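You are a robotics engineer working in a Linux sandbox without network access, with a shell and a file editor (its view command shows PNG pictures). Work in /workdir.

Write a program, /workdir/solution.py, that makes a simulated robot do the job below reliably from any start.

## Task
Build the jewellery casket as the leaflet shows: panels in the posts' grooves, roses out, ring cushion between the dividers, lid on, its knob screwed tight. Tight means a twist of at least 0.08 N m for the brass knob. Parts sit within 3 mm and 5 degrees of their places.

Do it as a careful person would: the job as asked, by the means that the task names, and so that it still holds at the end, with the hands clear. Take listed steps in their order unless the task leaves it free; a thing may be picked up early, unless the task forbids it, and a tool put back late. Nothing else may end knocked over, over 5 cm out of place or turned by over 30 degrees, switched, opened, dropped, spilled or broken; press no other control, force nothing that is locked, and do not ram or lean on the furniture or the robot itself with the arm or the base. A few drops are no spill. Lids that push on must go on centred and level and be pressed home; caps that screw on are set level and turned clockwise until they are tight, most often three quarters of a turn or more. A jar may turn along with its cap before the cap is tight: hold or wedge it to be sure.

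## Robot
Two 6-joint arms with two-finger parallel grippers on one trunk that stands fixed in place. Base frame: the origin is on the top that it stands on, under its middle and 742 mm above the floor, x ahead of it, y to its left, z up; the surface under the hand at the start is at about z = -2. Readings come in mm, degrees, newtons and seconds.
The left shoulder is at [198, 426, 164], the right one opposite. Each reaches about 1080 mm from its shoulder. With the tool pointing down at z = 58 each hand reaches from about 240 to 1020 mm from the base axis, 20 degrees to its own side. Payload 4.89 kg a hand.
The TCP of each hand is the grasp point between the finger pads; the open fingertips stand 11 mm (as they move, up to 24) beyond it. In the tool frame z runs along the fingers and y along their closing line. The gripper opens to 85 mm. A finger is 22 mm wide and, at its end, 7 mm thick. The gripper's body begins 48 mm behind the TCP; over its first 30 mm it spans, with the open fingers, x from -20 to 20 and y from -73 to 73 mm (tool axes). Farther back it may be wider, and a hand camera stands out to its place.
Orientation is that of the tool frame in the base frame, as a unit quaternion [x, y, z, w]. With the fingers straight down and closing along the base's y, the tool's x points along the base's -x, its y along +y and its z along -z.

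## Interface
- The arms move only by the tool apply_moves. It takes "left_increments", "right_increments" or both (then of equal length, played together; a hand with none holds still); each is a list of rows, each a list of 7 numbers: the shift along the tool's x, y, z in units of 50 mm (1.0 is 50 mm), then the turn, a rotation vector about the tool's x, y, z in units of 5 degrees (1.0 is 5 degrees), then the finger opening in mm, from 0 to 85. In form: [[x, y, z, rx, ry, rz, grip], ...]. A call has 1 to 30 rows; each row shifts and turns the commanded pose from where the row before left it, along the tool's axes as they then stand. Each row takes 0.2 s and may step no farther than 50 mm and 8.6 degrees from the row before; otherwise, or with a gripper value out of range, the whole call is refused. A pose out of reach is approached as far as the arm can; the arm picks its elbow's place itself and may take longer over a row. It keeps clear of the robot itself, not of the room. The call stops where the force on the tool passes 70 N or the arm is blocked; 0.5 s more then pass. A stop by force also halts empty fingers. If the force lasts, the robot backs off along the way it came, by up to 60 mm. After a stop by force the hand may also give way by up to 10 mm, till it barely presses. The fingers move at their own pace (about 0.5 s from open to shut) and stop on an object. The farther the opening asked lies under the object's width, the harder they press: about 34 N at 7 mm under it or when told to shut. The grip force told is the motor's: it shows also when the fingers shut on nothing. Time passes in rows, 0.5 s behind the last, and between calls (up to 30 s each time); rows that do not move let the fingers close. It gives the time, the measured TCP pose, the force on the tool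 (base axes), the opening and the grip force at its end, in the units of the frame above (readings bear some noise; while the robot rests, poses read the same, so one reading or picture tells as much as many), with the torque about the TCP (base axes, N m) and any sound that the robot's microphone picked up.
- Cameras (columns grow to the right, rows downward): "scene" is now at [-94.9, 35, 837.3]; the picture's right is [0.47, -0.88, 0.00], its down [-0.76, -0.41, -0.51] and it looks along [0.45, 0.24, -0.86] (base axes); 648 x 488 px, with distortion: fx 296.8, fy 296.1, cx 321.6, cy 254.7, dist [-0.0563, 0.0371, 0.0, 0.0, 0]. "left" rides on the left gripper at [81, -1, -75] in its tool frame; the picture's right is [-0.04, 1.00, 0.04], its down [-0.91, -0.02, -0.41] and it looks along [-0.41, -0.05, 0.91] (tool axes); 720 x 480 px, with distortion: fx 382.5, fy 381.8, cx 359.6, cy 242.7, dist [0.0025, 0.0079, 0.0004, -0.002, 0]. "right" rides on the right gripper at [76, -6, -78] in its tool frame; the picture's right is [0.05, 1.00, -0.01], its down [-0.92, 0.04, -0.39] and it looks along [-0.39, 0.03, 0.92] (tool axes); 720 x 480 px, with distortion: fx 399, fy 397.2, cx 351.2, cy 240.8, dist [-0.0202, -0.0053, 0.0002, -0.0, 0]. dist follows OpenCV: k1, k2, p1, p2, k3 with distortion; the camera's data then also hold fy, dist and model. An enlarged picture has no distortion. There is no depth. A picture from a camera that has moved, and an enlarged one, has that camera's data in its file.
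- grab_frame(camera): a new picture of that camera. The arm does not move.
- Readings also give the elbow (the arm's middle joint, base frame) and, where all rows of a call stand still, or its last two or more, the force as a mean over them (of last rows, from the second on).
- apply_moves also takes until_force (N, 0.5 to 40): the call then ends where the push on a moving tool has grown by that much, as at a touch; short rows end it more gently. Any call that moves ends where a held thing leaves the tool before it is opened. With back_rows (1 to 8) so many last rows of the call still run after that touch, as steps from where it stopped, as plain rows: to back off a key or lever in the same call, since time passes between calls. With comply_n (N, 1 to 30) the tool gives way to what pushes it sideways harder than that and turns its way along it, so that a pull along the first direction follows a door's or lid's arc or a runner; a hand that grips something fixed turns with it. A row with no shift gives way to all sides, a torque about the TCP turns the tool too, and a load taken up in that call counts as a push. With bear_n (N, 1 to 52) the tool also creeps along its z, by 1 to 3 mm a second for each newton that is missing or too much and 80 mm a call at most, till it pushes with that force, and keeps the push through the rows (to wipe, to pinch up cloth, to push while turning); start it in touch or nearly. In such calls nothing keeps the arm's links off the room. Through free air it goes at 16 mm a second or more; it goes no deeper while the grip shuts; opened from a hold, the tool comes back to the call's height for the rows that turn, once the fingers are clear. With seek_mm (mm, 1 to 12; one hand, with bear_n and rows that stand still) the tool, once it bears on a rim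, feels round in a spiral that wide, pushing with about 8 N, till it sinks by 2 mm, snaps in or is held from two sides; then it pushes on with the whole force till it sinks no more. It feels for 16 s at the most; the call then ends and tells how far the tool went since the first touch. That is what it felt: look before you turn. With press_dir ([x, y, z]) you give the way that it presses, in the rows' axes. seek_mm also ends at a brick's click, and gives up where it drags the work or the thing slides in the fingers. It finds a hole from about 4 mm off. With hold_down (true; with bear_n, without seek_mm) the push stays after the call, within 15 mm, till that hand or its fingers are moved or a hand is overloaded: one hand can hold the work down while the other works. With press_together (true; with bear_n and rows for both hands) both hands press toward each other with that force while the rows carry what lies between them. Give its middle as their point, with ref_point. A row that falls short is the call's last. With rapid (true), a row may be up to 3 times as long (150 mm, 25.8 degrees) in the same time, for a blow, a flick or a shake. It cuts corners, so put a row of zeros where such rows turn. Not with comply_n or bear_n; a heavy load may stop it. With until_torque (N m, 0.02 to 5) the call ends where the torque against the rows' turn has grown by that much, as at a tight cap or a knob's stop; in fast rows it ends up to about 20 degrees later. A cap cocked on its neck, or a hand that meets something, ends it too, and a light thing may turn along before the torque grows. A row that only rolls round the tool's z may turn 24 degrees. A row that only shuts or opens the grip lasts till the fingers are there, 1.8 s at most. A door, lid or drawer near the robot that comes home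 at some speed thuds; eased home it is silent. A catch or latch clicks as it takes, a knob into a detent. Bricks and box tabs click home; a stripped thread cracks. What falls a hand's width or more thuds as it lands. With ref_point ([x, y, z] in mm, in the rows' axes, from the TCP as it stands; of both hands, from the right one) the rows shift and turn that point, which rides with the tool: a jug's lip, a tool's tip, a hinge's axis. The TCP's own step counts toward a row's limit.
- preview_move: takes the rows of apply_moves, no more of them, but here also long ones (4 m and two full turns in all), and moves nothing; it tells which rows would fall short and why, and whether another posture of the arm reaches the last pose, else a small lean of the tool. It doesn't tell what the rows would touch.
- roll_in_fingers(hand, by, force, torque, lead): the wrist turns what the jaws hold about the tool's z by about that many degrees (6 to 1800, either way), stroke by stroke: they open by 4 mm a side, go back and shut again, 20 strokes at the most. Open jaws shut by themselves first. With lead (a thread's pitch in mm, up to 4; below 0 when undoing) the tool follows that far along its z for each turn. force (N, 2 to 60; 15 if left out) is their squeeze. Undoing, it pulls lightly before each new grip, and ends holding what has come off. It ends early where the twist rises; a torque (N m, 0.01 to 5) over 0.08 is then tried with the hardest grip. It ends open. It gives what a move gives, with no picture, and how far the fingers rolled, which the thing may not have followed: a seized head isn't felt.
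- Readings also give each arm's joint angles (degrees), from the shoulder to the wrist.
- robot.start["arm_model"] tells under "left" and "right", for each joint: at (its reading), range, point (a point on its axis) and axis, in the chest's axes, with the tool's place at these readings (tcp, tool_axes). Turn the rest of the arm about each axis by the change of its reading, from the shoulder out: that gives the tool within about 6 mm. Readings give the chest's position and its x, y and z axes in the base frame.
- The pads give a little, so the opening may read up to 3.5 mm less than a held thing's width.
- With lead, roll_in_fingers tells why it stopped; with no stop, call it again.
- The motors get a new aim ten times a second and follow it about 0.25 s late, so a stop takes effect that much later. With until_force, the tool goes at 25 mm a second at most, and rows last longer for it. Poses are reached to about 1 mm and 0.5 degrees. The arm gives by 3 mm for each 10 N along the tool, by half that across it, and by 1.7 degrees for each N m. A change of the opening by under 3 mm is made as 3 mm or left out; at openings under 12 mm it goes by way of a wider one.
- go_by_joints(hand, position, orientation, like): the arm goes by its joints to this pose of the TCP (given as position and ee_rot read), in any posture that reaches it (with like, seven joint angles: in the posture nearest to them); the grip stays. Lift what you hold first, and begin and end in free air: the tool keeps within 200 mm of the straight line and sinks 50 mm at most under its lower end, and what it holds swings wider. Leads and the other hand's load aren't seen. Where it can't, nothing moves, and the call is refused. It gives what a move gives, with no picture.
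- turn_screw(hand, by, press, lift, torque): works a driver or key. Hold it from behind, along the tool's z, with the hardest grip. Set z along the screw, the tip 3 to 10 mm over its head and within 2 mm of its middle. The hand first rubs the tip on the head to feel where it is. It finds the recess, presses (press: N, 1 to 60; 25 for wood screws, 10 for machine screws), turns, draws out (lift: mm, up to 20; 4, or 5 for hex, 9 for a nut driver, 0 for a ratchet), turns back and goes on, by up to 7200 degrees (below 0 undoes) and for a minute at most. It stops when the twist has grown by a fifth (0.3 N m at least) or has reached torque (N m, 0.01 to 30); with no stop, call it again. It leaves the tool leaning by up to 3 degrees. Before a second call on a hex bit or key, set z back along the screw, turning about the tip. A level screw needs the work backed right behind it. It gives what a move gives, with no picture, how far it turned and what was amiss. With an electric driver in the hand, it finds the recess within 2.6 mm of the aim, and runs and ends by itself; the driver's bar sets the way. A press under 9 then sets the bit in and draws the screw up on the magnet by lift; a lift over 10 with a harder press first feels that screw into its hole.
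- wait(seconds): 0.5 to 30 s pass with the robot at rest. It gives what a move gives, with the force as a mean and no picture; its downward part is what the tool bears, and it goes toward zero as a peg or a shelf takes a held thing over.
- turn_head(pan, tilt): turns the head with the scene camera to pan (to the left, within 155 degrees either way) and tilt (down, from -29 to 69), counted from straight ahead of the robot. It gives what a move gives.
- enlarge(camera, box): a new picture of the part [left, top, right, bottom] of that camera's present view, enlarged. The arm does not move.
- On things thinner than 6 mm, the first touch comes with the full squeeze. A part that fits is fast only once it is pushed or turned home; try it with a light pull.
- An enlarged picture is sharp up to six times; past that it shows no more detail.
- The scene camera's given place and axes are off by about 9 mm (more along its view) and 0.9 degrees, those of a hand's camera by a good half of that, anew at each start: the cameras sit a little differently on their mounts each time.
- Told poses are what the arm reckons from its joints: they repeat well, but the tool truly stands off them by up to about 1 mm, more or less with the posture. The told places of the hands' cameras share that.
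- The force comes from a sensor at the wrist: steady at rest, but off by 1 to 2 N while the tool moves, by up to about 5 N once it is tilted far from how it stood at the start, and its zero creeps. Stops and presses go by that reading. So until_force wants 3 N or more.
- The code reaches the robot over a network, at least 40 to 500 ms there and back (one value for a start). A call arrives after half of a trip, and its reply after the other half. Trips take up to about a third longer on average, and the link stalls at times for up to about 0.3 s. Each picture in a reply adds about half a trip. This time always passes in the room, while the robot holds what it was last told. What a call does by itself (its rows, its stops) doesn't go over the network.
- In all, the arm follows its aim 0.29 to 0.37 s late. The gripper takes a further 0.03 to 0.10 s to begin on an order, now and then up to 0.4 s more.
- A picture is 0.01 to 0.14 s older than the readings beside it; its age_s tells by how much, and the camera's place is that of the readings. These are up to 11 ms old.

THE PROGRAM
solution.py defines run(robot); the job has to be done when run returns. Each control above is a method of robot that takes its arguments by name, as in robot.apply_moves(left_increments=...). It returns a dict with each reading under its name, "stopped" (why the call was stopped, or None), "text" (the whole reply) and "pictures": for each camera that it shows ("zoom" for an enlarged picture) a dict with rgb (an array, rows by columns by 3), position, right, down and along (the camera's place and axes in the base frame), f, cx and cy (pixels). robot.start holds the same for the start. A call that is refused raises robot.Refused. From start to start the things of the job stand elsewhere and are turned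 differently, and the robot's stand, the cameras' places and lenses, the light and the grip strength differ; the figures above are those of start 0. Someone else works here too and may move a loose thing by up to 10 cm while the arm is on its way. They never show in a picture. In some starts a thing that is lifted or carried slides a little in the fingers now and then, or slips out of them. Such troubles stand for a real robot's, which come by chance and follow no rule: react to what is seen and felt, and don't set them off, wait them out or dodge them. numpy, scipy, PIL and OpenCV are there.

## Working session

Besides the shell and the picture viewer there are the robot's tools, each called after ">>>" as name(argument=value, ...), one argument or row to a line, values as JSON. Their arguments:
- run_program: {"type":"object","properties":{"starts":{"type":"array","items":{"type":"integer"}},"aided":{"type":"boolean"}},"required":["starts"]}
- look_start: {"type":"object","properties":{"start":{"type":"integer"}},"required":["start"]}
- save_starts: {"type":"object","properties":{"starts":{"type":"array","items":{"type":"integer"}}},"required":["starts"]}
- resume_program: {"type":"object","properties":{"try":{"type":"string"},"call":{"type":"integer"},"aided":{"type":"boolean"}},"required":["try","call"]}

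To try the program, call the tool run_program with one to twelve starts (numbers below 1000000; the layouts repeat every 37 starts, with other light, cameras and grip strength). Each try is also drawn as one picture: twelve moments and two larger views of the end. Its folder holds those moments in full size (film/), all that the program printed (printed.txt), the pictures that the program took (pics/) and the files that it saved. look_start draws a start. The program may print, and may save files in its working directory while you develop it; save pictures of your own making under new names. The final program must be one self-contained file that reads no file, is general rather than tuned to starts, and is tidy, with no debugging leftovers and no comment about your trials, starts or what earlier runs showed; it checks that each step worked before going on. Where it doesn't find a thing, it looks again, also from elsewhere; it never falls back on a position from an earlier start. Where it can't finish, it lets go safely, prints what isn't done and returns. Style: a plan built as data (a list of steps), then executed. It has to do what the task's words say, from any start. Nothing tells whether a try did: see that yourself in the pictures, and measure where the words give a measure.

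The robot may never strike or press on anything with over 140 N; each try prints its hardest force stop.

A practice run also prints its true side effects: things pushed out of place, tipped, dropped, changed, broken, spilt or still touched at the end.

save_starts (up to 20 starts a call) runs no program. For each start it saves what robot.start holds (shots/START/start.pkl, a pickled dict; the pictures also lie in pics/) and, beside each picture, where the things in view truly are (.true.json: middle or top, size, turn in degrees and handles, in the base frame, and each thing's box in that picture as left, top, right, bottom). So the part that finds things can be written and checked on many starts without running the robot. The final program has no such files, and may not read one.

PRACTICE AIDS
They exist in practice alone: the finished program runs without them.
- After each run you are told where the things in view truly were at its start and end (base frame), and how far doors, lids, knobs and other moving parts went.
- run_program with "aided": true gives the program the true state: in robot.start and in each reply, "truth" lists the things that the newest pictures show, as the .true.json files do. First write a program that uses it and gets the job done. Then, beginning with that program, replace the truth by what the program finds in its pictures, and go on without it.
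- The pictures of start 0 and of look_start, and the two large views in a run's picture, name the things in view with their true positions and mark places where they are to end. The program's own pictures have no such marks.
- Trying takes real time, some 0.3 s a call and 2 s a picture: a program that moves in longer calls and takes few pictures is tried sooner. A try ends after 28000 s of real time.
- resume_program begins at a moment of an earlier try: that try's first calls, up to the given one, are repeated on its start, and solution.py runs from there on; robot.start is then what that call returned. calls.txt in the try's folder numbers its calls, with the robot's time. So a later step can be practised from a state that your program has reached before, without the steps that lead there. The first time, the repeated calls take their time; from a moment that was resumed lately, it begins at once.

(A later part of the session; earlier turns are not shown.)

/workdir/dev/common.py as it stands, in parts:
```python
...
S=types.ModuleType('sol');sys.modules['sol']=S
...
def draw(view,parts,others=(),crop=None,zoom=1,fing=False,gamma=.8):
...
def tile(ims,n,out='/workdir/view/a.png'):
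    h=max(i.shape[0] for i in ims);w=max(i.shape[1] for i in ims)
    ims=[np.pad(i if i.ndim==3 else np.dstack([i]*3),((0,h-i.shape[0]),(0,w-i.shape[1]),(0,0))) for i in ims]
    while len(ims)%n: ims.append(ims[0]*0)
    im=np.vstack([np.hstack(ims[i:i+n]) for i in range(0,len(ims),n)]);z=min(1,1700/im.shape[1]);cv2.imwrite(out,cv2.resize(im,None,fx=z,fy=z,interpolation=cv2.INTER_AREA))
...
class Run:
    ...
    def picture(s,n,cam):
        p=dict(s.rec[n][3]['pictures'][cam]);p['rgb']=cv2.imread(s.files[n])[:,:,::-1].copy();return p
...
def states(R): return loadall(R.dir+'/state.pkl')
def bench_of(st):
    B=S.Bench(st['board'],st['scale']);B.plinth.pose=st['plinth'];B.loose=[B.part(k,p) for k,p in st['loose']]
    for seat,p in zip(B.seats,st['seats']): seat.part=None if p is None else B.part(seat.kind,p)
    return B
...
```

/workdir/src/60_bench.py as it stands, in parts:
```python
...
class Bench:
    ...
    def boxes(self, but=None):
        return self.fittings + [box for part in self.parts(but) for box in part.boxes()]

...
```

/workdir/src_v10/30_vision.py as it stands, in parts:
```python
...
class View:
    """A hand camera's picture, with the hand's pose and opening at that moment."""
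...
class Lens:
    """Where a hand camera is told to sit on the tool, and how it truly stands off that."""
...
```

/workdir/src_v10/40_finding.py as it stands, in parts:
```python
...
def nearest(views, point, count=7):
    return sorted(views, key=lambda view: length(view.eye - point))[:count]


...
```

```bash
cd /workdir && for s in 234 237 241 254 255 242; do echo "=== $s"; grep  "TROUBLE\|SLIP\|DRAW\|drawn\|ASIDE\|HAND OVER\|fallen\|INJECT" runs/037_start$s/log.txt | cut -c1-200 | head -32; done
```

```text
=== 234
[283 518] TROUBLE TEST dropped the post 
[333 590] fallen [('post', 0.68, [310, 273, 11], 85)]
[335 590] DRAW post (334.3 256.6 8.9 yaw 48.1 tilt 85.3) [-3.52  3.55  0.  ] (310.4 273.4 45.2 yaw -135.2 tilt 180.0)
[341 640] drawn [-2.9  2.9  1.2] [ 1.5 -2.5  4.4]
[387 703] fallen [('post', 0.71, [310, 274, 11], 86)]
[393 703] ASIDE post (333.3 256.1 9.0 yaw 47.0 tilt 85.7) pitch 0 cost 5.3 (260.3 216.2 14.2 yaw -178.2 tilt 85.7)
[458 857] fallen [('post', 0.68, [271, 187, 7], 90)]
[463 857] ASIDE post (266.7 216.1 6.6 yaw 8.2 tilt 89.6) pitch -45 cost 6.7 (526.5 320.5 -1.3 yaw 74.8 tilt 0.0)
[656 1268] TROUBLE TEST dropped the long panel 
[837 1597] TROUBLE the arm stopped: stopped in row 5 (left hand): the held thing left the tool; the commanded pose is now the measured one 
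[964 1816] TROUBLE the arm stopped: stopped in row 11 (left hand): the held thing left the tool; the commanded pose is now the measured one 
[1139 2132] TROUBLE TEST dropped the cushion 
[1189 2201] fallen [('cushion', 0.65, [322, 160, 35], 92)]
[1215 2237] HAND OVER cushion (313.0 149.9 35.0 yaw 67.9 tilt 87.9) [-23.67 -34.    13.83  69.28  69.28  69.28] [   0.      3.05   40.67  119.27 -119.27   15.7 ] (221.9 173.2 -1.3 yaw -15.2 tilt 0.0)
[1230 2284] TROUBLE the arm stopped: stopped in row 14 (left hand): the held thing left the tool; the commanded pose is now the measured one 
[1280 2354] fallen [('cushion', 0.72, [428, 223, 45], 139)]
[1284 2354] ASIDE cushion (434.2 229.5 34.8 yaw -135.3 tilt 40.7) pitch 0 cost 1.3 (217.4 195.2 14.0 yaw -60.5 tilt 40.7)
[1296 2415] TROUBLE the fingers did not close on the cushion 
[1345 2482] fallen [('cushion', 0.58, [420, 217, 46], 12)]
[1347 2482] DRAW cushion (418.1 215.2 32.4 yaw -134.9 tilt 11.5) [-77.48  78.08   0.  ] (424.4 212.8 83.0 yaw 134.8 tilt 165.0)
[1352 2529] TROUBLE the fingers did not come down on the cushion 
[1399 2592] fallen [('cushion', 0.59, [463, 264, 56], 93)]
[1414 2627] HAND OVER cushion (473.0 273.4 57.1 yaw 46.7 tilt 92.9) [-29.29  34.    13.83 -69.28  69.28 -69.28] [   0.     -3.05   40.67 -119.27  119.27   15.7 ] (214.8 180.3 -1.3 yaw -15.2 tilt 0.0)
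[1422 2647] TROUBLE the cushion is not where it was thought to be 
[1471 2716] fallen [('cushion', 0.61, [461, 261, 56], 6)]
[1471 2716] TROUBLE there is no room to grip the cushion 
[1518 2811] fallen [('cushion', 0.57, [461, 258, 59], 178)]
[1535 2865] TROUBLE the cushion is not where it was thought to be 
[1584 2934] fallen [('cushion', 0.53, [449, 249, 54], 150)]
[1587 2934] ASIDE cushion (443.7 243.9 42.4 yaw 45.1 tilt 30.3) pitch 0 cost 7.8 (225.3 181.3 11.5 yaw 119.9 tilt 30.3)
[1599 2992] TROUBLE the fingers did not close on the cushion 
[1648 3060] fallen [('cushion', 0.62, [463, 258, 62], 154)]
=== 237
[134 154] TROUBLE TEST dropped the post 
[184 199] fallen [('post', 0.7, [497, 271, 38], 90)]
[189 199] ASIDE post (520.0 291.8 38.6 yaw 131.1 tilt 90.4) pitch -30 cost 6.2 (515.8 365.8 5.4 yaw -77.6 tilt 0.0)
[201 254] TROUBLE the arm stopped: stopped in row 13 (left hand): the arm was blocked (forearm on something outside); the commanded pose is now the measured one 
[257 297] ASIDE post (520.3 291.4 38.6 yaw 130.7 tilt 89.6) pitch -45 cost 6.6 (528.7 336.9 5.4 yaw -77.6 tilt 0.0)
[600 760] TROUBLE TEST dropped the long panel 
[650 804] fallen [('long panel', 0.91, [560, 355, 25], 44)]
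[652 804] DRAW long panel (555.5 338.4 7.6 yaw 165.1 tilt 44.4) [ -0.67 -14.99   0.  ] (558.0 349.1 50.7 yaw -107.6 tilt 165.0)
[658 843] drawn [ -0.  -14.7   0.6] [-1.4  0.  -0.2]
[704 884] fallen [('long panel', 0.87, [560, 356, 25], 134)]
[710 884] ASIDE long panel (554.9 338.6 7.4 yaw 164.6 tilt 45.7) pitch 30 cost 16.5 (522.6 358.4 5.4 yaw 162.4 tilt 0.0)
[1054 1400] TROUBLE TEST dropped the cushion 
[1104 1444] fallen [('cushion', 0.69, [446, 237, 51], 165)]
[1107 1444] ASIDE cushion (449.1 239.8 36.5 yaw 42.6 tilt 14.8) pitch 0 cost 7.1 (223.8 166.5 5.4 yaw 102.4 tilt 0.0)
[1119 1495] TROUBLE the fingers did not close on the cushion 
[1168 1537] fallen [('cushion', 0.65, [333, 181, 23], 91)]
[1182 1570] HAND OVER cushion (343.3 190.8 23.0 yaw -109.1 tilt 91.2) [ 23.15  37.18  14.58  75.73 -58.11 -58.11] [ -0.     0.    41.87 127.28 127.28   0.  ] (216.4 159.7 5.4 yaw 162.4 tilt 0.0)
[1262 1701] TROUBLE no divider stands ready 
[1309 1744] fallen [('divider', 0.81, [435, 229, 40], 14)]
[1313 1744] ASIDE divider (432.0 226.0 23.7 yaw -47.2 tilt 14.0) pitch 0 cost 3.3 (597.4 291.4 5.4 yaw -17.6 tilt 0.0)
[1509 2059] TROUBLE the cushion does not find its seat 
[1566 2121] TROUBLE no divider stands ready 
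[1613 2163] fallen [('divider', 0.75, [392, 272, 43], 152)]
[1613 2163] TROUBLE no divider stands ready 
[1660 2231] fallen [('divider', 0.75, [446, 238, 51], 106)]
[1671 2264] HAND OVER divider (458.2 249.3 46.5 yaw -47.1 tilt 74.2) [  12.     16.9    16.66    0.    127.28 -127.28] [-29.34   0.    38.97   0.   165.     0.  ] (312.4 247.5 5.4 yaw 42.4 tilt 0.0)
[1684 2286] TROUBLE the fingers did not close on the divider 
[1733 2328] fallen [('divider', 0.69, [475, 181, 43], 26)]
[1736 2328] ASIDE divider (479.1 175.3 27.9 yaw 42.8 tilt 26.5) pitch 0 cost 13.3 (473.7 422.9 13.8 yaw 145.2 tilt 26.5)
[1748 2378] TROUBLE the fingers did not close on the divider 
[1797 2420] fallen [('divider', 0.64, [492, 214, 84], 117)]
[1805 2420] ASIDE divider (481.4 203.2 76.1 yaw 33.8 tilt 63.0) pitch -15 cost 4.1 (509.7 387.3 5.4 yaw -17.6 tilt 0.0)
=== 241
[291 395] TROUBLE TEST dropped the post 
[341 446] fallen [('post', 0.76, [287, 247, 16], 90)]
[349 446] ASIDE post (305.6 223.8 16.2 yaw 128.3 tilt 90.1) pitch -90 cost 8.7 (438.6 372.0 19.6 yaw 158.3 tilt 90.0)
[413 576] fallen [('post', 0.7, [462, 391, 16], 90)]
[418 576] ASIDE post (439.8 371.0 15.8 yaw 132.1 tilt 89.5) pitch 75 cost 9.7 (260.8 240.4 7.1 yaw -48.3 tilt 0.0)
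[720 1097] TROUBLE TEST dropped the short panel 
[770 1150] fallen [('short panel', 0.85, [539, 295, 42], 90)]
[784 1191] HAND OVER short panel (561.9 292.2 41.8 yaw -97.3 tilt 90.0) [ 14.61  15.    23.47  89.44 -11.77 -11.77] [-26.     0.    44.27 180.     0.     0.  ] (280.8 218.0 7.1 yaw 161.7 tilt 0.0)
[1050 1647] TROUBLE TEST dropped the cushion 
[1100 1701] fallen [('cushion', 0.66, [439, 240, 56], 140)]
[1102 1701] DRAW cushion (432.5 233.8 44.8 yaw 42.2 tilt 40.0) [-79.83  89.59   0.  ] (439.2 239.8 97.5 yaw 161.7 tilt 180.0)
[1107 1746] TROUBLE the fingers did not come down on the cushion 
[1154 1791] fallen [('cushion', 0.66, [475, 268, 55], 35)]
[1156 1791] DRAW cushion (468.7 262.4 43.4 yaw 41.9 tilt 35.3) [-58.51  38.43   0.  ] (470.6 272.4 94.9 yaw 131.7 tilt 165.0)
[1161 1836] TROUBLE the fingers did not come down on the cushion 
[1208 1881] fallen [('cushion', 0.69, [443, 240, 55], 138)]
[1212 1881] ASIDE cushion (449.9 246.5 44.4 yaw -137.8 tilt 42.1) pitch 0 cost 1.5 (229.1 221.5 22.9 yaw -6.1 tilt 42.1)
[1224 1936] TROUBLE the fingers did not close on the cushion 
[1273 1985] fallen [('cushion', 0.62, [368, 209, 85], 1)]
[1349 2150] TROUBLE the cushion does not find its seat 
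[1407 2224] TROUBLE no divider stands ready 
[1454 2273] fallen [('divider', 0.71, [453, 251, 40], 164)]
[1458 2273] ASIDE divider (456.4 254.0 24.5 yaw 131.8 tilt 16.0) pitch 0 cost 3.7 (582.1 285.6 7.1 yaw 161.7 tilt 0.0)
[1648 2602] TROUBLE the cushion does not find its seat 
[1781 2813] TROUBLE the cushion does not find its seat 
[1913 3028] TROUBLE the cushion does not find its seat 
[2047 3245] TROUBLE the cushion does not find its seat 
[2179 3457] TROUBLE the cushion does not find its seat 
[2313 3673] TROUBLE the cushion does not find its seat 
=== 254
[235 277] TROUBLE TEST dropped the post 
[285 330] fallen [('post', 0.7, [336, 408, 11], 90)]
[289 330] ASIDE post (357.2 386.0 10.6 yaw -152.0 tilt 89.6) pitch 0 cost 5.6 (373.2 484.2 14.3 yaw 45.7 tilt 89.6)
[355 464] fallen [('post', 0.64, [401, 470, 11], 90)]
[362 464] ASIDE post (373.4 484.3 11.7 yaw -130.8 tilt 90.5) pitch 75 cost 9.3 (474.2 402.3 1.3 yaw -42.3 tilt 0.0)
[855 1233] TROUBLE TEST dropped the divider 
[905 1286] TROUBLE no short panel stands ready 
[1092 1564] TROUBLE TEST dropped the cushion 
[1142 1621] fallen [('cushion', 0.69, [296, 222, 31], 29)]
[1144 1621] DRAW cushion (294.9 215.4 17.9 yaw -122.7 tilt 29.3) [-107.48   23.41    0.  ] (295.7 222.5 71.0 yaw -132.3 tilt 180.0)
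[1151 1675] drawn [-108.4   23.1    0.1] [ 0.5 -0.4  0.1]
[1197 1723] fallen [('cushion', 0.69, [296, 222, 31], 28)]
[1199 1723] DRAW cushion (295.2 215.7 17.7 yaw 57.9 tilt 27.8) [-107.48   23.41    0.  ] (295.8 222.4 70.7 yaw -132.3 tilt 180.0)
[1206 1774] drawn [-108.6   23.9    0.1] [0.6 0.2 0.1]
[1252 1822] fallen [('cushion', 0.7, [296, 222, 31], 28)]
[1254 1822] DRAW cushion (295.1 215.6 17.7 yaw 57.7 tilt 28.2) [-107.48   23.41    0.  ] (295.7 222.4 70.7 yaw -132.3 tilt 180.0)
[1261 1873] drawn [-107.9   23.9   -0.3] [ 0.6 -0.6  0.3]
[1307 1922] fallen [('cushion', 0.75, [393, 288, 51], 155)]
[1311 1922] ASIDE cushion (397.2 292.5 37.9 yaw 47.5 tilt 25.0) pitch 0 cost 5.7 (206.5 226.8 1.3 yaw -42.3 tilt 0.0)
[1323 1973] TROUBLE the fingers did not close on the cushion 
[1372 2027] fallen [('cushion', 0.64, [426, 322, 51], 16)]
[1375 2027] ASIDE cushion (428.6 324.5 36.6 yaw 47.4 tilt 15.9) pitch 0 cost 7.9 (206.5 226.8 1.3 yaw 137.7 tilt 0.0)
[1387 2075] TROUBLE the fingers did not close on the cushion 
[1436 2126] fallen [('cushion', 0.7, [296, 222, 31], 153)]
[1438 2126] DRAW cushion (295.3 215.7 17.6 yaw -121.7 tilt 27.3) [-107.48   23.41    0.  ] (295.8 222.3 70.6 yaw -132.3 tilt 180.0)
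[1445 2180] drawn [-108.5   24.6    0.2] [0.3 0.5 0.2]
[1491 2228] fallen [('cushion', 0.71, [398, 291, 44], 79)]
[1493 2228] DRAW cushion (407.3 301.4 46.7 yaw -133.2 tilt 100.7) [-33.29  30.28   0.  ] (402.2 286.8 85.2 yaw 137.7 tilt 165.0)
[1498 2273] TROUBLE the fingers did not come down on the cushion 
[1547 2321] DRAW cushion (407.2 303.4 48.3 yaw -133.3 tilt 110.8) [-24.32  37.86   0.  ] (402.6 289.3 85.4 yaw 137.7 tilt 165.0)
[1552 2365] TROUBLE the fingers did not come down on the cushion 
[1599 2412] fallen [('cushion', 0.72, [296, 222, 30], 153)]
=== 255
[296 506] TROUBLE TEST dropped the post 
[624 1106] TROUBLE TEST dropped the divider 
[674 1171] fallen [('divider', 0.78, [408, 353, 33], 27)]
[724 1298] TROUBLE no divider stands ready 
[771 1357] fallen [('divider', 0.77, [508, 472, 2], 92)]
[794 1395] HAND OVER divider (522.3 480.6 1.9 yaw -59.0 tilt 88.3) [ -12.     21.88   16.52    0.    127.28 -127.28] [  29.34   -0.     38.84   -0.   -165.     -0.  ] (274.3 321.5 0.5 yaw -44.0 tilt 0
[1010 1739] TROUBLE TEST dropped the cushion 
[1060 1803] fallen [('cushion', 0.79, [464, 324, 43], 175)]
[1084 1870] TROUBLE there is no room to grip the cushion 
[1139 1930] ASIDE cushion (461.5 322.3 20.8 yaw 43.8 tilt 12.6) pitch 0 cost 6.5 (278.2 263.8 10.0 yaw 149.8 tilt 12.6)
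[1151 1970] TROUBLE the fingers did not close on the cushion 
[1203 2033] ASIDE cushion (463.2 329.8 20.0 yaw 43.6 tilt 14.6) pitch 0 cost 7.8 (278.6 263.6 10.7 yaw 149.6 tilt 14.6)
[1216 2066] TROUBLE the fingers did not close on the cushion 
[1267 2130] DRAW cushion (464.6 334.4 21.9 yaw 44.5 tilt 8.2) [-8.25 28.84  0.  ] (457.8 327.4 71.4 yaw -134.0 tilt 150.0)
[1272 2178] TROUBLE the fingers did not come down on the cushion 
[1330 2237] ASIDE cushion (463.1 329.9 15.6 yaw 45.8 tilt 10.8) pitch 0 cost 11.1 (251.2 284.6 11.2 yaw 1.8 tilt 10.8)
[1341 2270] TROUBLE the fingers met something on their way to the cushion 
[1416 2338] ASIDE cushion (463.6 321.2 15.8 yaw 46.2 tilt 26.6) pitch 0 cost 9.6 (266.8 247.0 14.3 yaw 152.1 tilt 26.6)
[1427 2377] TROUBLE the fingers met something on their way to the cushion 
[1478 2439] DRAW cushion (464.6 325.3 9.1 yaw 42.3 tilt 26.7) [ 28.75 -27.81   0.  ] (460.4 338.3 58.8 yaw 136.0 tilt 150.0)
[1484 2486] drawn [ 29.16 -28.12   0.39] [ 0.4 -0.2 -0.6]
[1530 2545] fallen [('cushion', 0.74, [359, 283, 18], 92)]
[1571 2583] HAND OVER cushion (348.6 273.0 17.6 yaw -129.1 tilt 87.7) [ 29.47 -34.    14.46 -69.28 -69.28  69.28] [ -0.     3.01  41.35 119.27 119.27 -15.7 ] (260.9 278.8 0.5 yaw -134.0 tilt 0.0)
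[1649 2748] fallen [('cushion', 0.76, [258, 280, 47], 90)]
[1767 2787] ASIDE cushion (268.9 269.9 47.2 yaw -133.5 tilt 89.5) pitch 0 cost 1.0 (254.3 271.3 51.2 yaw -177.5 tilt 89.5)
[1831 2953] fallen [('cushion', 0.69, [253, 285, 48], 90)]
[1954 2996] ASIDE cushion (254.1 270.8 47.7 yaw -177.5 tilt 89.8) pitch 0 cost 0.8 (258.3 272.0 51.1 yaw -161.6 tilt 89.8)
[2018 3161] fallen [('cushion', 0.74, [253, 286, 47], 90)]
[2126 3199] ASIDE cushion (258.2 272.5 47.2 yaw -160.6 tilt 89.8) pitch 0 cost 1.0 (221.0 255.8 51.1 yaw 125.3 tilt 89.8)
[2190 3363] fallen [('cushion', 0.73, [232, 265, 47], 90)]
[2195 3363] ASIDE cushion (243.3 273.5 47.0 yaw -54.3 tilt 90.0) pitch -30 cost 7.2 (268.3 257.7 0.5 yaw 136.0 tilt 0.0)
[2337 3672] TROUBLE the cushion does not find its seat 
=== 242
[101 150] fallen [('post', 0.71, [244, 315, 33], 44)]
[232 150] ASIDE post (232.8 297.7 11.8 yaw 51.5 tilt 44.1) pitch 30 cost 4.4 (430.2 386.6 7.1 yaw -159.1 tilt 0.0)
[330 418] TROUBLE TEST dropped the post 
[906 1454] TROUBLE TEST dropped the cushion 
[956 1519] fallen [('cushion', 0.7, [374, 256, 51], 158)]
[959 1519] ASIDE cushion (370.5 252.1 37.6 yaw 51.0 tilt 22.1) pitch 0 cost 8.0 (208.4 193.2 7.1 yaw 110.9 tilt 0.0)
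[973 1580] TROUBLE the fingers did not close on the cushion 
[1022 1642] fallen [('cushion', 0.69, [292, 190, 70], 140)]
[1025 1642] ASIDE cushion (294.6 198.5 58.7 yaw -13.5 tilt 39.8) pitch 0 cost 2.0 (208.4 193.2 7.1 yaw 110.9 tilt 0.0)
[1169 1957] TROUBLE the cushion does not find its seat 
[1310 2230] TROUBLE the cushion does not find its seat 
[1444 2489] TROUBLE the cushion does not find its seat 
[1502 2579] TROUBLE no divider stands ready 
[1549 2642] fallen [('divider', 0.87, [387, 268, 40], 15)]
[1555 2642] ASIDE divider (389.6 271.4 24.9 yaw -39.2 tilt 15.0) pitch 0 cost 4.0 (507.7 323.5 7.1 yaw -9.1 tilt 0.0)
[1646 2826] TROUBLE the arm stopped: stopped in row 4 (left hand): the held thing left the tool; the commanded pose is now the measured one 
[1867 3201] TROUBLE TEST dropped the knob 
```

```bash
cd /workdir && grep -H "left the tool" runs/0{19,26,27,28,32,33}_*/printed.txt | sed 's/: the arm stopped.*//' | sed 's/.*printed.txt://' | sort | uniq -c; ls -d runs/0{19,26,27,28,32,33}_* | wc -l; grep -l "left the tool" runs/0{19,26,27,28,32,33}_*/printed.txt | wc -l;  grep -H "cushion" runs/0[0-3]*/printed.txt | grep -v "^runs/037" | grep -i "left the tool\|dropped" | cut -c1-150 | head -30; cat dev/common.py; cat dev/hooks.py
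```

```text
      2 lay the ring cushion between the dividers
      8 put the lid on
      1 slide the long panels into the grooves, roses out
      1 slide the short panels into the grooves, roses out
      5 stand the dividers in the lining
      6 stand the posts in the plinth
      5 stand up what lies
      6 start the knob on its stud
72
21
runs/018_start7/printed.txt:lay the ring cushion between the dividers: the arm stopped: stopped in row 4 (left hand): the held thing left the tool; th
runs/027_start211/printed.txt:lay the ring cushion between the dividers: the arm stopped: stopped in row 5 (left hand): the held thing left the tool; 
runs/028_start205/printed.txt:lay the ring cushion between the dividers: the arm stopped: stopped in row 7 (left hand): the held thing left the tool; 
import sys,glob,pickle,types,json,time
sys.path.insert(0,'/workdir/dev')
import numpy as np,cv2
np.set_printoptions(suppress=True,precision=2,linewidth=170)
S=types.ModuleType('sol');sys.modules['sol']=S
for f in sorted(glob.glob('/workdir/src/[0-9]*.py')): exec(compile(open(f).read(),f,'exec'),S.__dict__)
def draw(view,parts,others=(),crop=None,zoom=1,fing=False,gamma=.8):
    im=(255*(view.rgb[:,:,::-1]/255.)**gamma).astype(np.uint8)
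    o=np.zeros(2)
    if crop is not None:
        px=view.project(np.vstack([p.hull().corners() for p in parts]));c=(px.min(0)+px.max(0))/2;h=max((px.max(0)-px.min(0)).max()/2*1.25,20)
        zoom=crop/(2*h);o=c-h;im=cv2.warpAffine(im,np.array([[zoom,0,-o[0]*zoom],[0,zoom,-o[1]*zoom]]),(crop,crop),flags=cv2.INTER_CUBIC)
    else: im=cv2.warpAffine(im,np.array([[zoom,0,0],[0,zoom,0.]]),(int(720*zoom),int(480*zoom)),flags=cv2.INTER_CUBIC)
    for p in parts:
        oth=list(others)+[b for q in parts if q is not p for b in q.boxes()]
        pts=S.outline(p,view,oth)[0]
        for q in (view.project(pts)-o)*zoom: cv2.circle(im,tuple(np.round(q*16).astype(int).tolist()),8,(0,255,0),-1,cv2.LINE_AA,4)
    if fing:
        for b in view.fingers(): cv2.polylines(im,[cv2.convexHull(np.round((view.project(b.corners())-o)*zoom).astype(np.int32))],True,(0,255,255),1)
    return im
def tile(ims,n,out='/workdir/view/a.png'):
    h=max(i.shape[0] for i in ims);w=max(i.shape[1] for i in ims)
    ims=[np.pad(i if i.ndim==3 else np.dstack([i]*3),((0,h-i.shape[0]),(0,w-i.shape[1]),(0,0))) for i in ims]
    while len(ims)%n: ims.append(ims[0]*0)
    im=np.vstack([np.hstack(ims[i:i+n]) for i in range(0,len(ims),n)]);z=min(1,1700/im.shape[1]);cv2.imwrite(out,cv2.resize(im,None,fx=z,fy=z,interpolation=cv2.INTER_AREA))
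NAMES={'corner post':'post','long rose panel':'long panel','short rose panel':'short panel','divider':'divider','ring cushion':'cushion','casket lid':'lid','brass knob':'knob','casket plinth':'plinth'}
def loadall(path):
    out=[];f=open(path,'rb')
    while True:
        try: out.append(pickle.load(f))
        except EOFError: return out
class Run:
    def __init__(s,name):
        s.dir='/workdir/runs/'+name;s.rec={r[0]:r for r in loadall(s.dir+'/rec.pkl')}
        s.files=dict(zip([n for n,r in s.rec.items() if r[1] in('grab_frame','enlarge') and isinstance(r[3],dict)][::-1],sorted(glob.glob(s.dir+'/pics/*.png'),key=lambda f:-int(f.split('/')[-1].split('_')[0]))))
        try: s.fits=loadall(s.dir+'/fits.pkl')
        except FileNotFoundError: s.fits=[]
    def picture(s,n,cam):
        p=dict(s.rec[n][3]['pictures'][cam]);p['rgb']=cv2.imread(s.files[n])[:,:,::-1].copy();return p
    def case(s,f):
        lens=S.Lens(f['mount'],f['corr'])
        return (S.Part(f['kind'],S.shape_of(f['kind'],f['scale']),f['pose']),[S.View(s.picture(*i),lens,o) for i,o in f['views']],[S.Box(b[:16].reshape(4,4).astype(float),b[16:].astype(float)) for b in f['others']])
S.log=print;S.P=lambda T:'(%.1f %.1f %.1f yaw %.1f tilt %.1f)' % (*T[:3, 3], S.heading(T[:3, 0]), S.angle_between(T[:3, 2], S.Z))
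def states(R): return loadall(R.dir+'/state.pkl')
def bench_of(st):
    B=S.Bench(st['board'],st['scale']);B.plinth.pose=st['plinth'];B.loose=[B.part(k,p) for k,p in st['loose']]
    for seat,p in zip(B.seats,st['seats']): seat.part=None if p is None else B.part(seat.kind,p)
    return B
def survey_of(name,which=-1):
    """bench and views of a survey"""
    R=Run(name);sts=states(R);sv=[s for s in sts if s.get('views')]
    if sv: st=sv[which];ids=st['views']
    else:
        ends=[int(l[1:].split()[0]) for l in open(R.dir+'/log.txt') if '] survey [' in l];n=ends[which]
        st=next(s for s in sts if s['n']>=n);ids=[((k,'left'),0.) for k in sorted(R.files) if k<=n][-15:]
    lens=S.Lens(*st['arm'][:2])
    return R,bench_of(st),[S.View(R.picture(*i),lens,o) for i,o in ids]
# ---- dev hooks
import pickle as _pk, base64 as _b64, zlib as _zl, traceback as _tb, sys as _sys
np.set_printoptions(suppress=True, precision=2, linewidth=200)
_D = dict(n=0, t=0.0, f=None, rec=None, fits=None, quiet=False)
def log(*a):
    if _D['f'] is None: _D['f'] = open('log.txt', 'w')
    print('[%d %.0f]' % (_D['n'], _D['t']), *[round(float(x), 3) if isinstance(x, float) else x for x in a], file=_D['f'], flush=True)
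def P(T): return '(%.1f %.1f %.1f yaw %.1f tilt %.1f)' % (*T[:3, 3], heading(T[:3, 0]), angle_between(T[:3, 2], Z))
def ROUND(T):
    R = np.eye(4); R[:3, :3] = np.round(T[:3, :3]); return R if abs(np.linalg.det(R) - 1) < .01 else np.eye(4)
def _dump(name, x):
    if _D.get(name) is None: _D[name] = open(name + '.pkl', 'wb')
    _pk.dump(x, _D[name]); _D[name].flush()
def _slim(r):
    r = dict(r); r['pictures'] = {c: {k: v for k, v in p.items() if k != 'rgb'} for c, p in r.get('pictures', {}).items()}; return r
class Recorder:
    def __init__(s, robot):
        s._r = robot; s.start = robot.start; s.Refused = robot.Refused; _dump('rec', (0, 'start', {}, _slim(robot.start)))
    def __getattr__(s, name):
        def call(**kw):
            _D['n'] += 1
            try: r = getattr(s._r, name)(**kw)
            except s.Refused as e:
                _dump('rec', (_D['n'], name, kw, str(e))); raise
            _D['t'] = r.get('time', _D['t'])
            for c, p in r.get('pictures', {}).items(): p['id'] = (_D['n'], c)
            _dump('rec', (_D['n'], name, kw, _slim(r)))
            if r.get('stopped') and 'asked' not in r['stopped']: log('STOPPED', r['stopped'])
            for l in r.get('text', '').splitlines():
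                if any(w in l.lower() for w in ('sound', 'heard', 'micro')): log('SOUND', l)
            return r
        return call
_vi = View.__init__
def _view_init(s, picture, lens, opening): _vi(s, picture, lens, opening); s.id = picture.get('id')
View.__init__ = _view_init
_fe = fit_edges
def fit_edges(part, views, others, slack, *a, **k):
    f = _fe(part, views, others, slack, *a, **k)
    fr = _sys._getframe(1); tag = fr.f_back.f_code.co_name + '.' + fr.f_code.co_name
    if len(views) < 8:
        _dump('fits', dict(n=_D['n'], tag=tag, kind=part.kind, scale=part.shape.scale, pose=part.pose, views=[(v.id, v.opening) for v in views], mount=views[0].lens.mount, corr=views[0].lens.correction,
                       others=np.array([np.r_[b.pose.ravel(), b.half] for b in others], np.float32), slack=slack, a=a, k=k, out=f.pose, score=f.score, worst=f.worst))
    return f
_RESUME = None
class _Stop(BaseException): pass
def skipped(b, number, name):
    if _RESUME and number < 4 and not b.troubles:
        st = _pk.loads(_zl.decompress(_b64.b64decode(_RESUME)))
        b.left.lens.mount, b.left.lens.correction, b.left.aim, b.left.asked = st['arm']
        if apart(b.left.aim, b.left.pose)[0] > 3: b.left.aim, b.left.asked = b.left.pose, min(85, b.left.opening)
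        b.bench = Bench(st['board'], st['scale']); b.bench.plinth.pose = st['plinth']
        b.bench.loose = [b.bench.part(k, p) for k, p in st['loose']]
        for seat, p in zip(b.bench.seats, st['seats']): seat.part = None if p is None else b.bench.part(seat.kind, p)
        return number < 3 or not st.get('views')
    if not b.troubles or number in (3, 12): log('==== PLAN', number, name)
def checkpoint(b, kind, views=()):
    B = b.bench; number = _D['step'] = _D.get('step', 0) + 1
    log('==== STEP', number, kind)
    _dump('state', dict(number=number, n=_D['n'], arm=(b.left.lens.mount, b.left.lens.correction, b.left.aim, b.left.asked), scale=B.scale, plinth=B.plinth.pose, board=B.board,
          loose=[(p.kind, p.pose) for p in B.loose], seats=[s.part and s.part.pose for s in B.seats], views=[(v.id, v.opening) for v in views]))
    if number >= _STOP: raise _Stop
_run = run
def run(robot):
    if 'left_position' not in robot.start: robot.start.update(robot.wait(seconds=0.5))
    if 'right' not in robot.start.get('pictures', {}) or 'arm_model' not in robot.start:
        for c in ('left', 'right', 'scene'): robot.start.setdefault('pictures', {}).update(robot.grab_frame(camera=c)['pictures'])
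        robot.start.setdefault('arm_model', {'left': {'point': [[60, 420, 0]]}, 'right': {'point': [[60, -420, 0]]}})
    try: _run(robot)
    except _Stop: pass
_STOP = 70
```

```bash
cd /workdir && cat src/20_kit.py
```

```text
# ---------------------------------------------------------------------------- the kit
# The parts' proportions; the kit's true size is measured as one scale factor.
# Each part's frame lies in the middle of its foot, z up as it stands in the casket.

SIZE = {
    "plinth": (199.0, 143.0, 24.6),
    "post": (17.8, 17.8, 62.6),
    "long panel": (148.0, 3.87, 49.5),
    "short panel": (92.6, 3.87, 49.5),
    "divider": (96.9, 3.87, 33.7),
    "cushion": (36.6, 95.0, 29.5),
    "lid": (190.7, 135.0, 13.9),
    "knob": (23.8, 23.8, 25.7),
}
PANELS = ("long panel", "short panel")
BOARDS = PANELS + ("divider",)
TENON, TENON_LENGTH = 10.0, 13.0
GROOVE, GROOVE_DEPTH = 4.9, 4.4
DECK, DECK_SIZE = 18.3, (192.6, 137.0)
SOCKET, SOCKET_AT = 11.0, (79.47, 51.63)
PAD_EDGES, PAD_HALF_WIDTH = (19.66, 24.07, 69.76), 48.3
LID_PLUG, INLAY, STUD, STUD_LENGTH = 5.9, (169.44, 59.98), 4.8, 7.9
LID_REST = 9.9
KNOB_PROFILE = ((15.8, 0), (10.0, 5.0), (11.0, 10.0), (23.8, 11.8), (23.8, 22.5), (17.8, 25.7))    # diameter, height

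# The work board, in the frame in which the plinth lies on it: +y runs toward the leaflet.
BOARD, BOARD_MIDDLE, BOARD_THICKNESS = (675.0, 308.0), (0.0, -39.7), 9.0
HOLDERS = [(x, -144.0) for x in (-77.4, -25.8, 25.8, 77.4)]
SLOTS = [(x, -154.2 + 45.75 * n) for x in (-260.2, -196.9) for n in range(6)]
FITTINGS = (    # x, y, width, depth, height
    [(x, y, 27.5, 27.5, 13.5) for x, y in HOLDERS]
    + [(x, y + side, 11.5, 9.0, 10.0) for x, y in SLOTS for side in (-6.8, 6.8)]
    + [(x, 29.0, 8.0, 79.0, LID_REST) for x in (175.0, 274.0)])

ANY, DARKER, PALER = range(3)    # how the picture changes outward across an edge


class Shape:
    """A part as solid boxes and as points along its edges."""

    def __init__(self, scale):
        self.scale = scale
        self.boxes = []
        self.edges = np.zeros((0, 17))

    def box(self, a, b):
        self.boxes.append(Box.between(np.multiply(a, self.scale), np.multiply(b, self.scale)))

    def add(self, shape, pose):
        edges = shape.edges.copy()
        edges[:, :15] = (edges[:, :15].reshape(-1, 3) @ pose[:3, :3].T).reshape(-1, 15)
        edges[:, :3] += pose[:3, 3]
        self.edges = np.vstack([self.edges, edges])
        self.boxes += [box.moved(pose) for box in shape.boxes]

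    def edge(self, a, b, face, other, radius, step, change=ANY, outward=None):
        """An edge from a to b between two faces with these normals, rounded by radius."""
        a, b = np.asarray(a, float), np.asarray(b, float)
        span = length(b - a)
        trim = min(radius + 0.8, span / 2) / span
        at = np.linspace(trim, 1 - trim, int(np.ceil(span * (1 - 2 * trim) / step)) + 1)
        outward = other if outward is None else outward
        rest = np.r_[unit(b - a), face, other, outward, radius * self.scale, change]
        rows = [np.r_[(a + (b - a) * t) * self.scale, rest] for t in at]
        self.edges = np.vstack([self.edges, rows])

    def rim(self, corners, z, face, radius, step, change=ANY, flat=False):
        """The edges round a level polygon; what lies left of its run is inside."""
        for a, b in zip(corners, np.roll(corners, -1, 0)):
            side = unit([b[1] - a[1], a[0] - b[0], 0])
            self.edge([*a, z], [*b, z], face, face if flat else side, radius, step, change, side)

    def prism(self, corners, low, high, radius, step):
        corners = np.asarray(corners, float)
        self.rim(corners, high, Z, radius, step)
        self.rim(corners, low, -Z, radius, step)
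        runs = np.roll(corners, -1, 0) - corners
        sides = unit(np.c_[runs[:, 1], -runs[:, 0], np.zeros(len(runs))])
        for corner, before, after in zip(corners, np.roll(sides, 1, 0), sides):
            if np.cross(before, after)[2] > 0:
                self.edge([*corner, low], [*corner, high], before, after, radius, 2 * step)

    def block(self, width, depth, low, high, radius, step):
        self.box((-width / 2, -depth / 2, low), (width / 2, depth / 2, high))
        self.prism(SQUARE * (width / 2, depth / 2), low, high, radius, step)

    def ring(self, diameter, z, upper, lower):
        """A circular edge between two faces whose normals rise by these angles."""
        for degrees in range(0, 360, 10):
            out, along = turn(Z, degrees)[:3, :2].T
            faces = [out * np.cos(rise) + Z * np.sin(rise) for rise in np.radians([upper, lower])]
            point = out * diameter / 2 + Z * z
            self.edge(point - along / 2, point + along / 2, *faces, 0, 1)


def post_shape(shape):
    """The grooves open toward +x and +y."""
    half, top = SIZE["post"][0] / 2, SIZE["post"][2]
    lip, floor = GROOVE / 2, half - GROOVE_DEPTH
    shape.prism([(-half, -half), (half, -half), (half, -lip), (floor, -lip), (floor, lip),
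                 (half, lip), (half, half), (lip, half), (lip, floor), (-lip, floor),
                 (-lip, half), (-half, half)], TENON_LENGTH, top, 0.4, 1.5)
    for a, b in (((-half, -half), (floor, floor)), ((-half, -half), (half, -lip)),
                 ((-half, -half), (-lip, half)), ((lip, lip), (half, half))):
        shape.box((*a, TENON_LENGTH), (*b, top))
    shape.block(TENON, TENON, 0, TENON_LENGTH + 1, 0.8, 1.5)


def plinth_shape(shape):
    width, depth, top = SIZE["plinth"]
    deck = np.divide(DECK_SIZE, 2)
    shape.box((-width / 2, -depth / 2, 0), (width / 2, depth / 2, 5))
    shape.box((*-deck, 0), (*deck, DECK))
    for corner in SQUARE:
        shape.rim(corner * SOCKET_AT + SQUARE[::-1] * SOCKET / 2, DECK, Z, 0.4, 2, DARKER)
    inner, near, far = PAD_EDGES
    for a, b in ((-far, -near), (-inner, inner), (near, far)):
        shape.box((a, -PAD_HALF_WIDTH, DECK), (b, PAD_HALF_WIDTH, top))
        shape.rim(SQUARE * ((b - a) / 2, PAD_HALF_WIDTH) + ((a + b) / 2, 0), top, Z, 1.0, 4, PALER)


def lid_shape(shape):
    width, depth, top = SIZE["lid"]
    shape.block(width, depth, LID_PLUG, top, 2.0, 8)
    plug = np.subtract(SOCKET_AT, 3)
    shape.box((*-plug, 0), (*plug, LID_PLUG))
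    shape.box((-STUD / 2, -STUD / 2, top), (STUD / 2, STUD / 2, top + STUD_LENGTH))
    shape.rim(SQUARE * INLAY / 2, top, Z, 0, 2, DARKER, flat=True)


def knob_shape(shape):
    profile = np.divide(KNOB_PROFILE, (2, 1))
    rises = [-90] + [heading((up, -out)) for out, up in np.diff(profile, axis=0)] + [90]
    for (radius, z), lower, upper in zip(profile, rises, rises[1:]):
        if upper > lower:
            shape.ring(2 * radius, z, upper, lower)
    for (a, low), (b, high), rise in zip(profile, profile[1:], rises[1:]):
        for x, y in np.multiply(((0.46, 0.19), (0.35, 0.35), (0.19, 0.46)), a + b):
            shape.box((-x, -y, low), (x, y, high))
        for degrees in range(0, 360, 20):
            faces = [(turn(Z, degrees + aside) @ turn(Y, -rise))[:3, 0] for aside in (-10, 10)]
            shape.edge(*carry(turn(Z, degrees), [(a, 0, low), (b, 0, high)]), *faces, 1.0, 1.0)


def shape_of(kind, scale):
    shape = Shape(scale)
    special = {"post": post_shape, "plinth": plinth_shape, "lid": lid_shape, "knob": knob_shape}
    if kind in special:
        special[kind](shape)
    else:
        width, depth, top = SIZE[kind]
        shape.block(width, depth, 0, top, 4.0 if kind == "cushion" else 0.4, 3)
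    return shape


def seats_of(kind, scale):
    """The places of a kind of part on the plinth, each as the list of poses that are right for it.

    A panel's roses face its +y."""
    x, y = np.multiply(SOCKET_AT, scale)
    deck, walls = DECK * scale, (DECK + SIZE["post"][2] - TENON_LENGTH) * scale
    if kind == "post":
        return [[shift(i * x, j * y, deck - TENON_LENGTH * scale) @ turn(Z, 180 + 90 * n)]
                for n, (i, j) in enumerate(SQUARE)]
    if kind == "long panel":
        return [[turn(Z, yaw) @ shift(0, y, deck)] for yaw in (0, 180)]
    if kind == "short panel":
        return [[turn(Z, yaw) @ shift(0, x, deck)] for yaw in (90, 270)]
    slot = (PAD_EDGES[0] + PAD_EDGES[1]) / 2 * scale
    spots = {"divider": [shift(-slot, 0, deck) @ turn(Z, 90), shift(slot, 0, deck) @ turn(Z, 90)],
             "cushion": [shift(z=SIZE["plinth"][2] * scale)],
             "lid": [shift(z=walls - LID_PLUG * scale)],
             "knob": [shift(z=walls + (SIZE["lid"][2] - LID_PLUG) * scale)]}[kind]
    return [[spot @ turn(Z, yaw) for yaw in range(0, 360, 30 if kind == "knob" else 180)]
            for spot in spots]


@dataclass(eq=False)
class Part:
    kind: str
    shape: Shape
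    pose: np.ndarray
    roses: float = 0.0    # how clearly a panel's roses have been seen on its +y face

    @property
    def size(self):
        return np.multiply(SIZE[self.kind], self.shape.scale)

    @property
    def middle(self):
        return carry(self.pose, Z * self.size[2] / 2)

    @property
    def top(self):
        return carry(self.pose, Z * self.size[2])

    @property
    def tilt(self):
        return angle_between(self.pose[:3, 2], Z)

    @property
    def fallen(self):
        """Whether it has to be stood up before it can be put in; the lid may be taken as it leans."""
        return self.tilt > 8 and self.kind != "lid"

    @property
    def body(self):
        """The part without tenon or plug, in its own frame."""
        low = {"post": TENON_LENGTH, "lid": LID_PLUG, "knob": KNOB_PROFILE[3][1]}.get(self.kind, 0) * self.shape.scale
        return Box.between((*-self.size[:2] / 2, low), self.size * (0.5, 0.5, 1))

    def at(self, pose):
        return Part(self.kind, self.shape, pose)

    def boxes(self):
        return [box.moved(self.pose) for box in self.shape.boxes]

    def hull(self):
        return Box(self.pose @ shift(z=self.size[2] / 2), self.size / 2)


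# ---------------------------------------------------------------------------- the gripper

def tip_reach(opening):
    """How far the fingertips stand beyond the TCP: the fingers swing on 57 mm links."""
    return np.sqrt(57.0 ** 2 - (opening / 2 - 5.5) ** 2) - 33.0


def finger_boxes(opening):
    tip, gap = tip_reach(opening), opening / 2
    pieces = ((11, 0, 7, 0, 38), (8, 7, 13.5, 6, 45), (15, 0, 20, 36, 60), (19, 3, 38, 47, 75))
    return [Box.between((-half, side * (gap + inner), tip - start), (half, side * (gap + outer), tip - end))
            for half, inner, outer, start, end in pieces for side in (-1, 1)]


HAND_BOXES = [Box.between((-20, -73, -78), (20, 73, -48)),      # links
              Box.between((-45, -55, -290), (45, 55, -75)),     # body and wrist
              Box.between((45, -35, -115), (108, 35, -62))]     # camera
```

```bash
cd /workdir && cat > dev/cush.py <<'EOF'
from common import *
ims=[]
for arg in sys.argv[1:]:
    name,n=arg.split(':');n=int(n)
    R=Run('037_start'+name if '_' not in name else name);sts=states(R)
    i=next(i for i,s in enumerate(sts) if s['n']==n and s.get('views'))
    st=sts[i];lens=S.Lens(*st['arm'][:2]);views=[S.View(R.picture(*k),lens,o) for k,o in st['views']]
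    B=bench_of(sts[i+1])
    parts=[p for p in B.loose if p.kind in('cushion','divider')]
    c=B.plinth.top
    for v in S.nearest(views,c)[:3]:
        ims.append(draw(v,parts,B.boxes(parts[0]) if len(parts)==1 else (),zoom=1))
tile(ims,3)
EOF
python dev/cush.py 237:1104 241:1100 254:1142 255:1060
```

```text
(no output)
```

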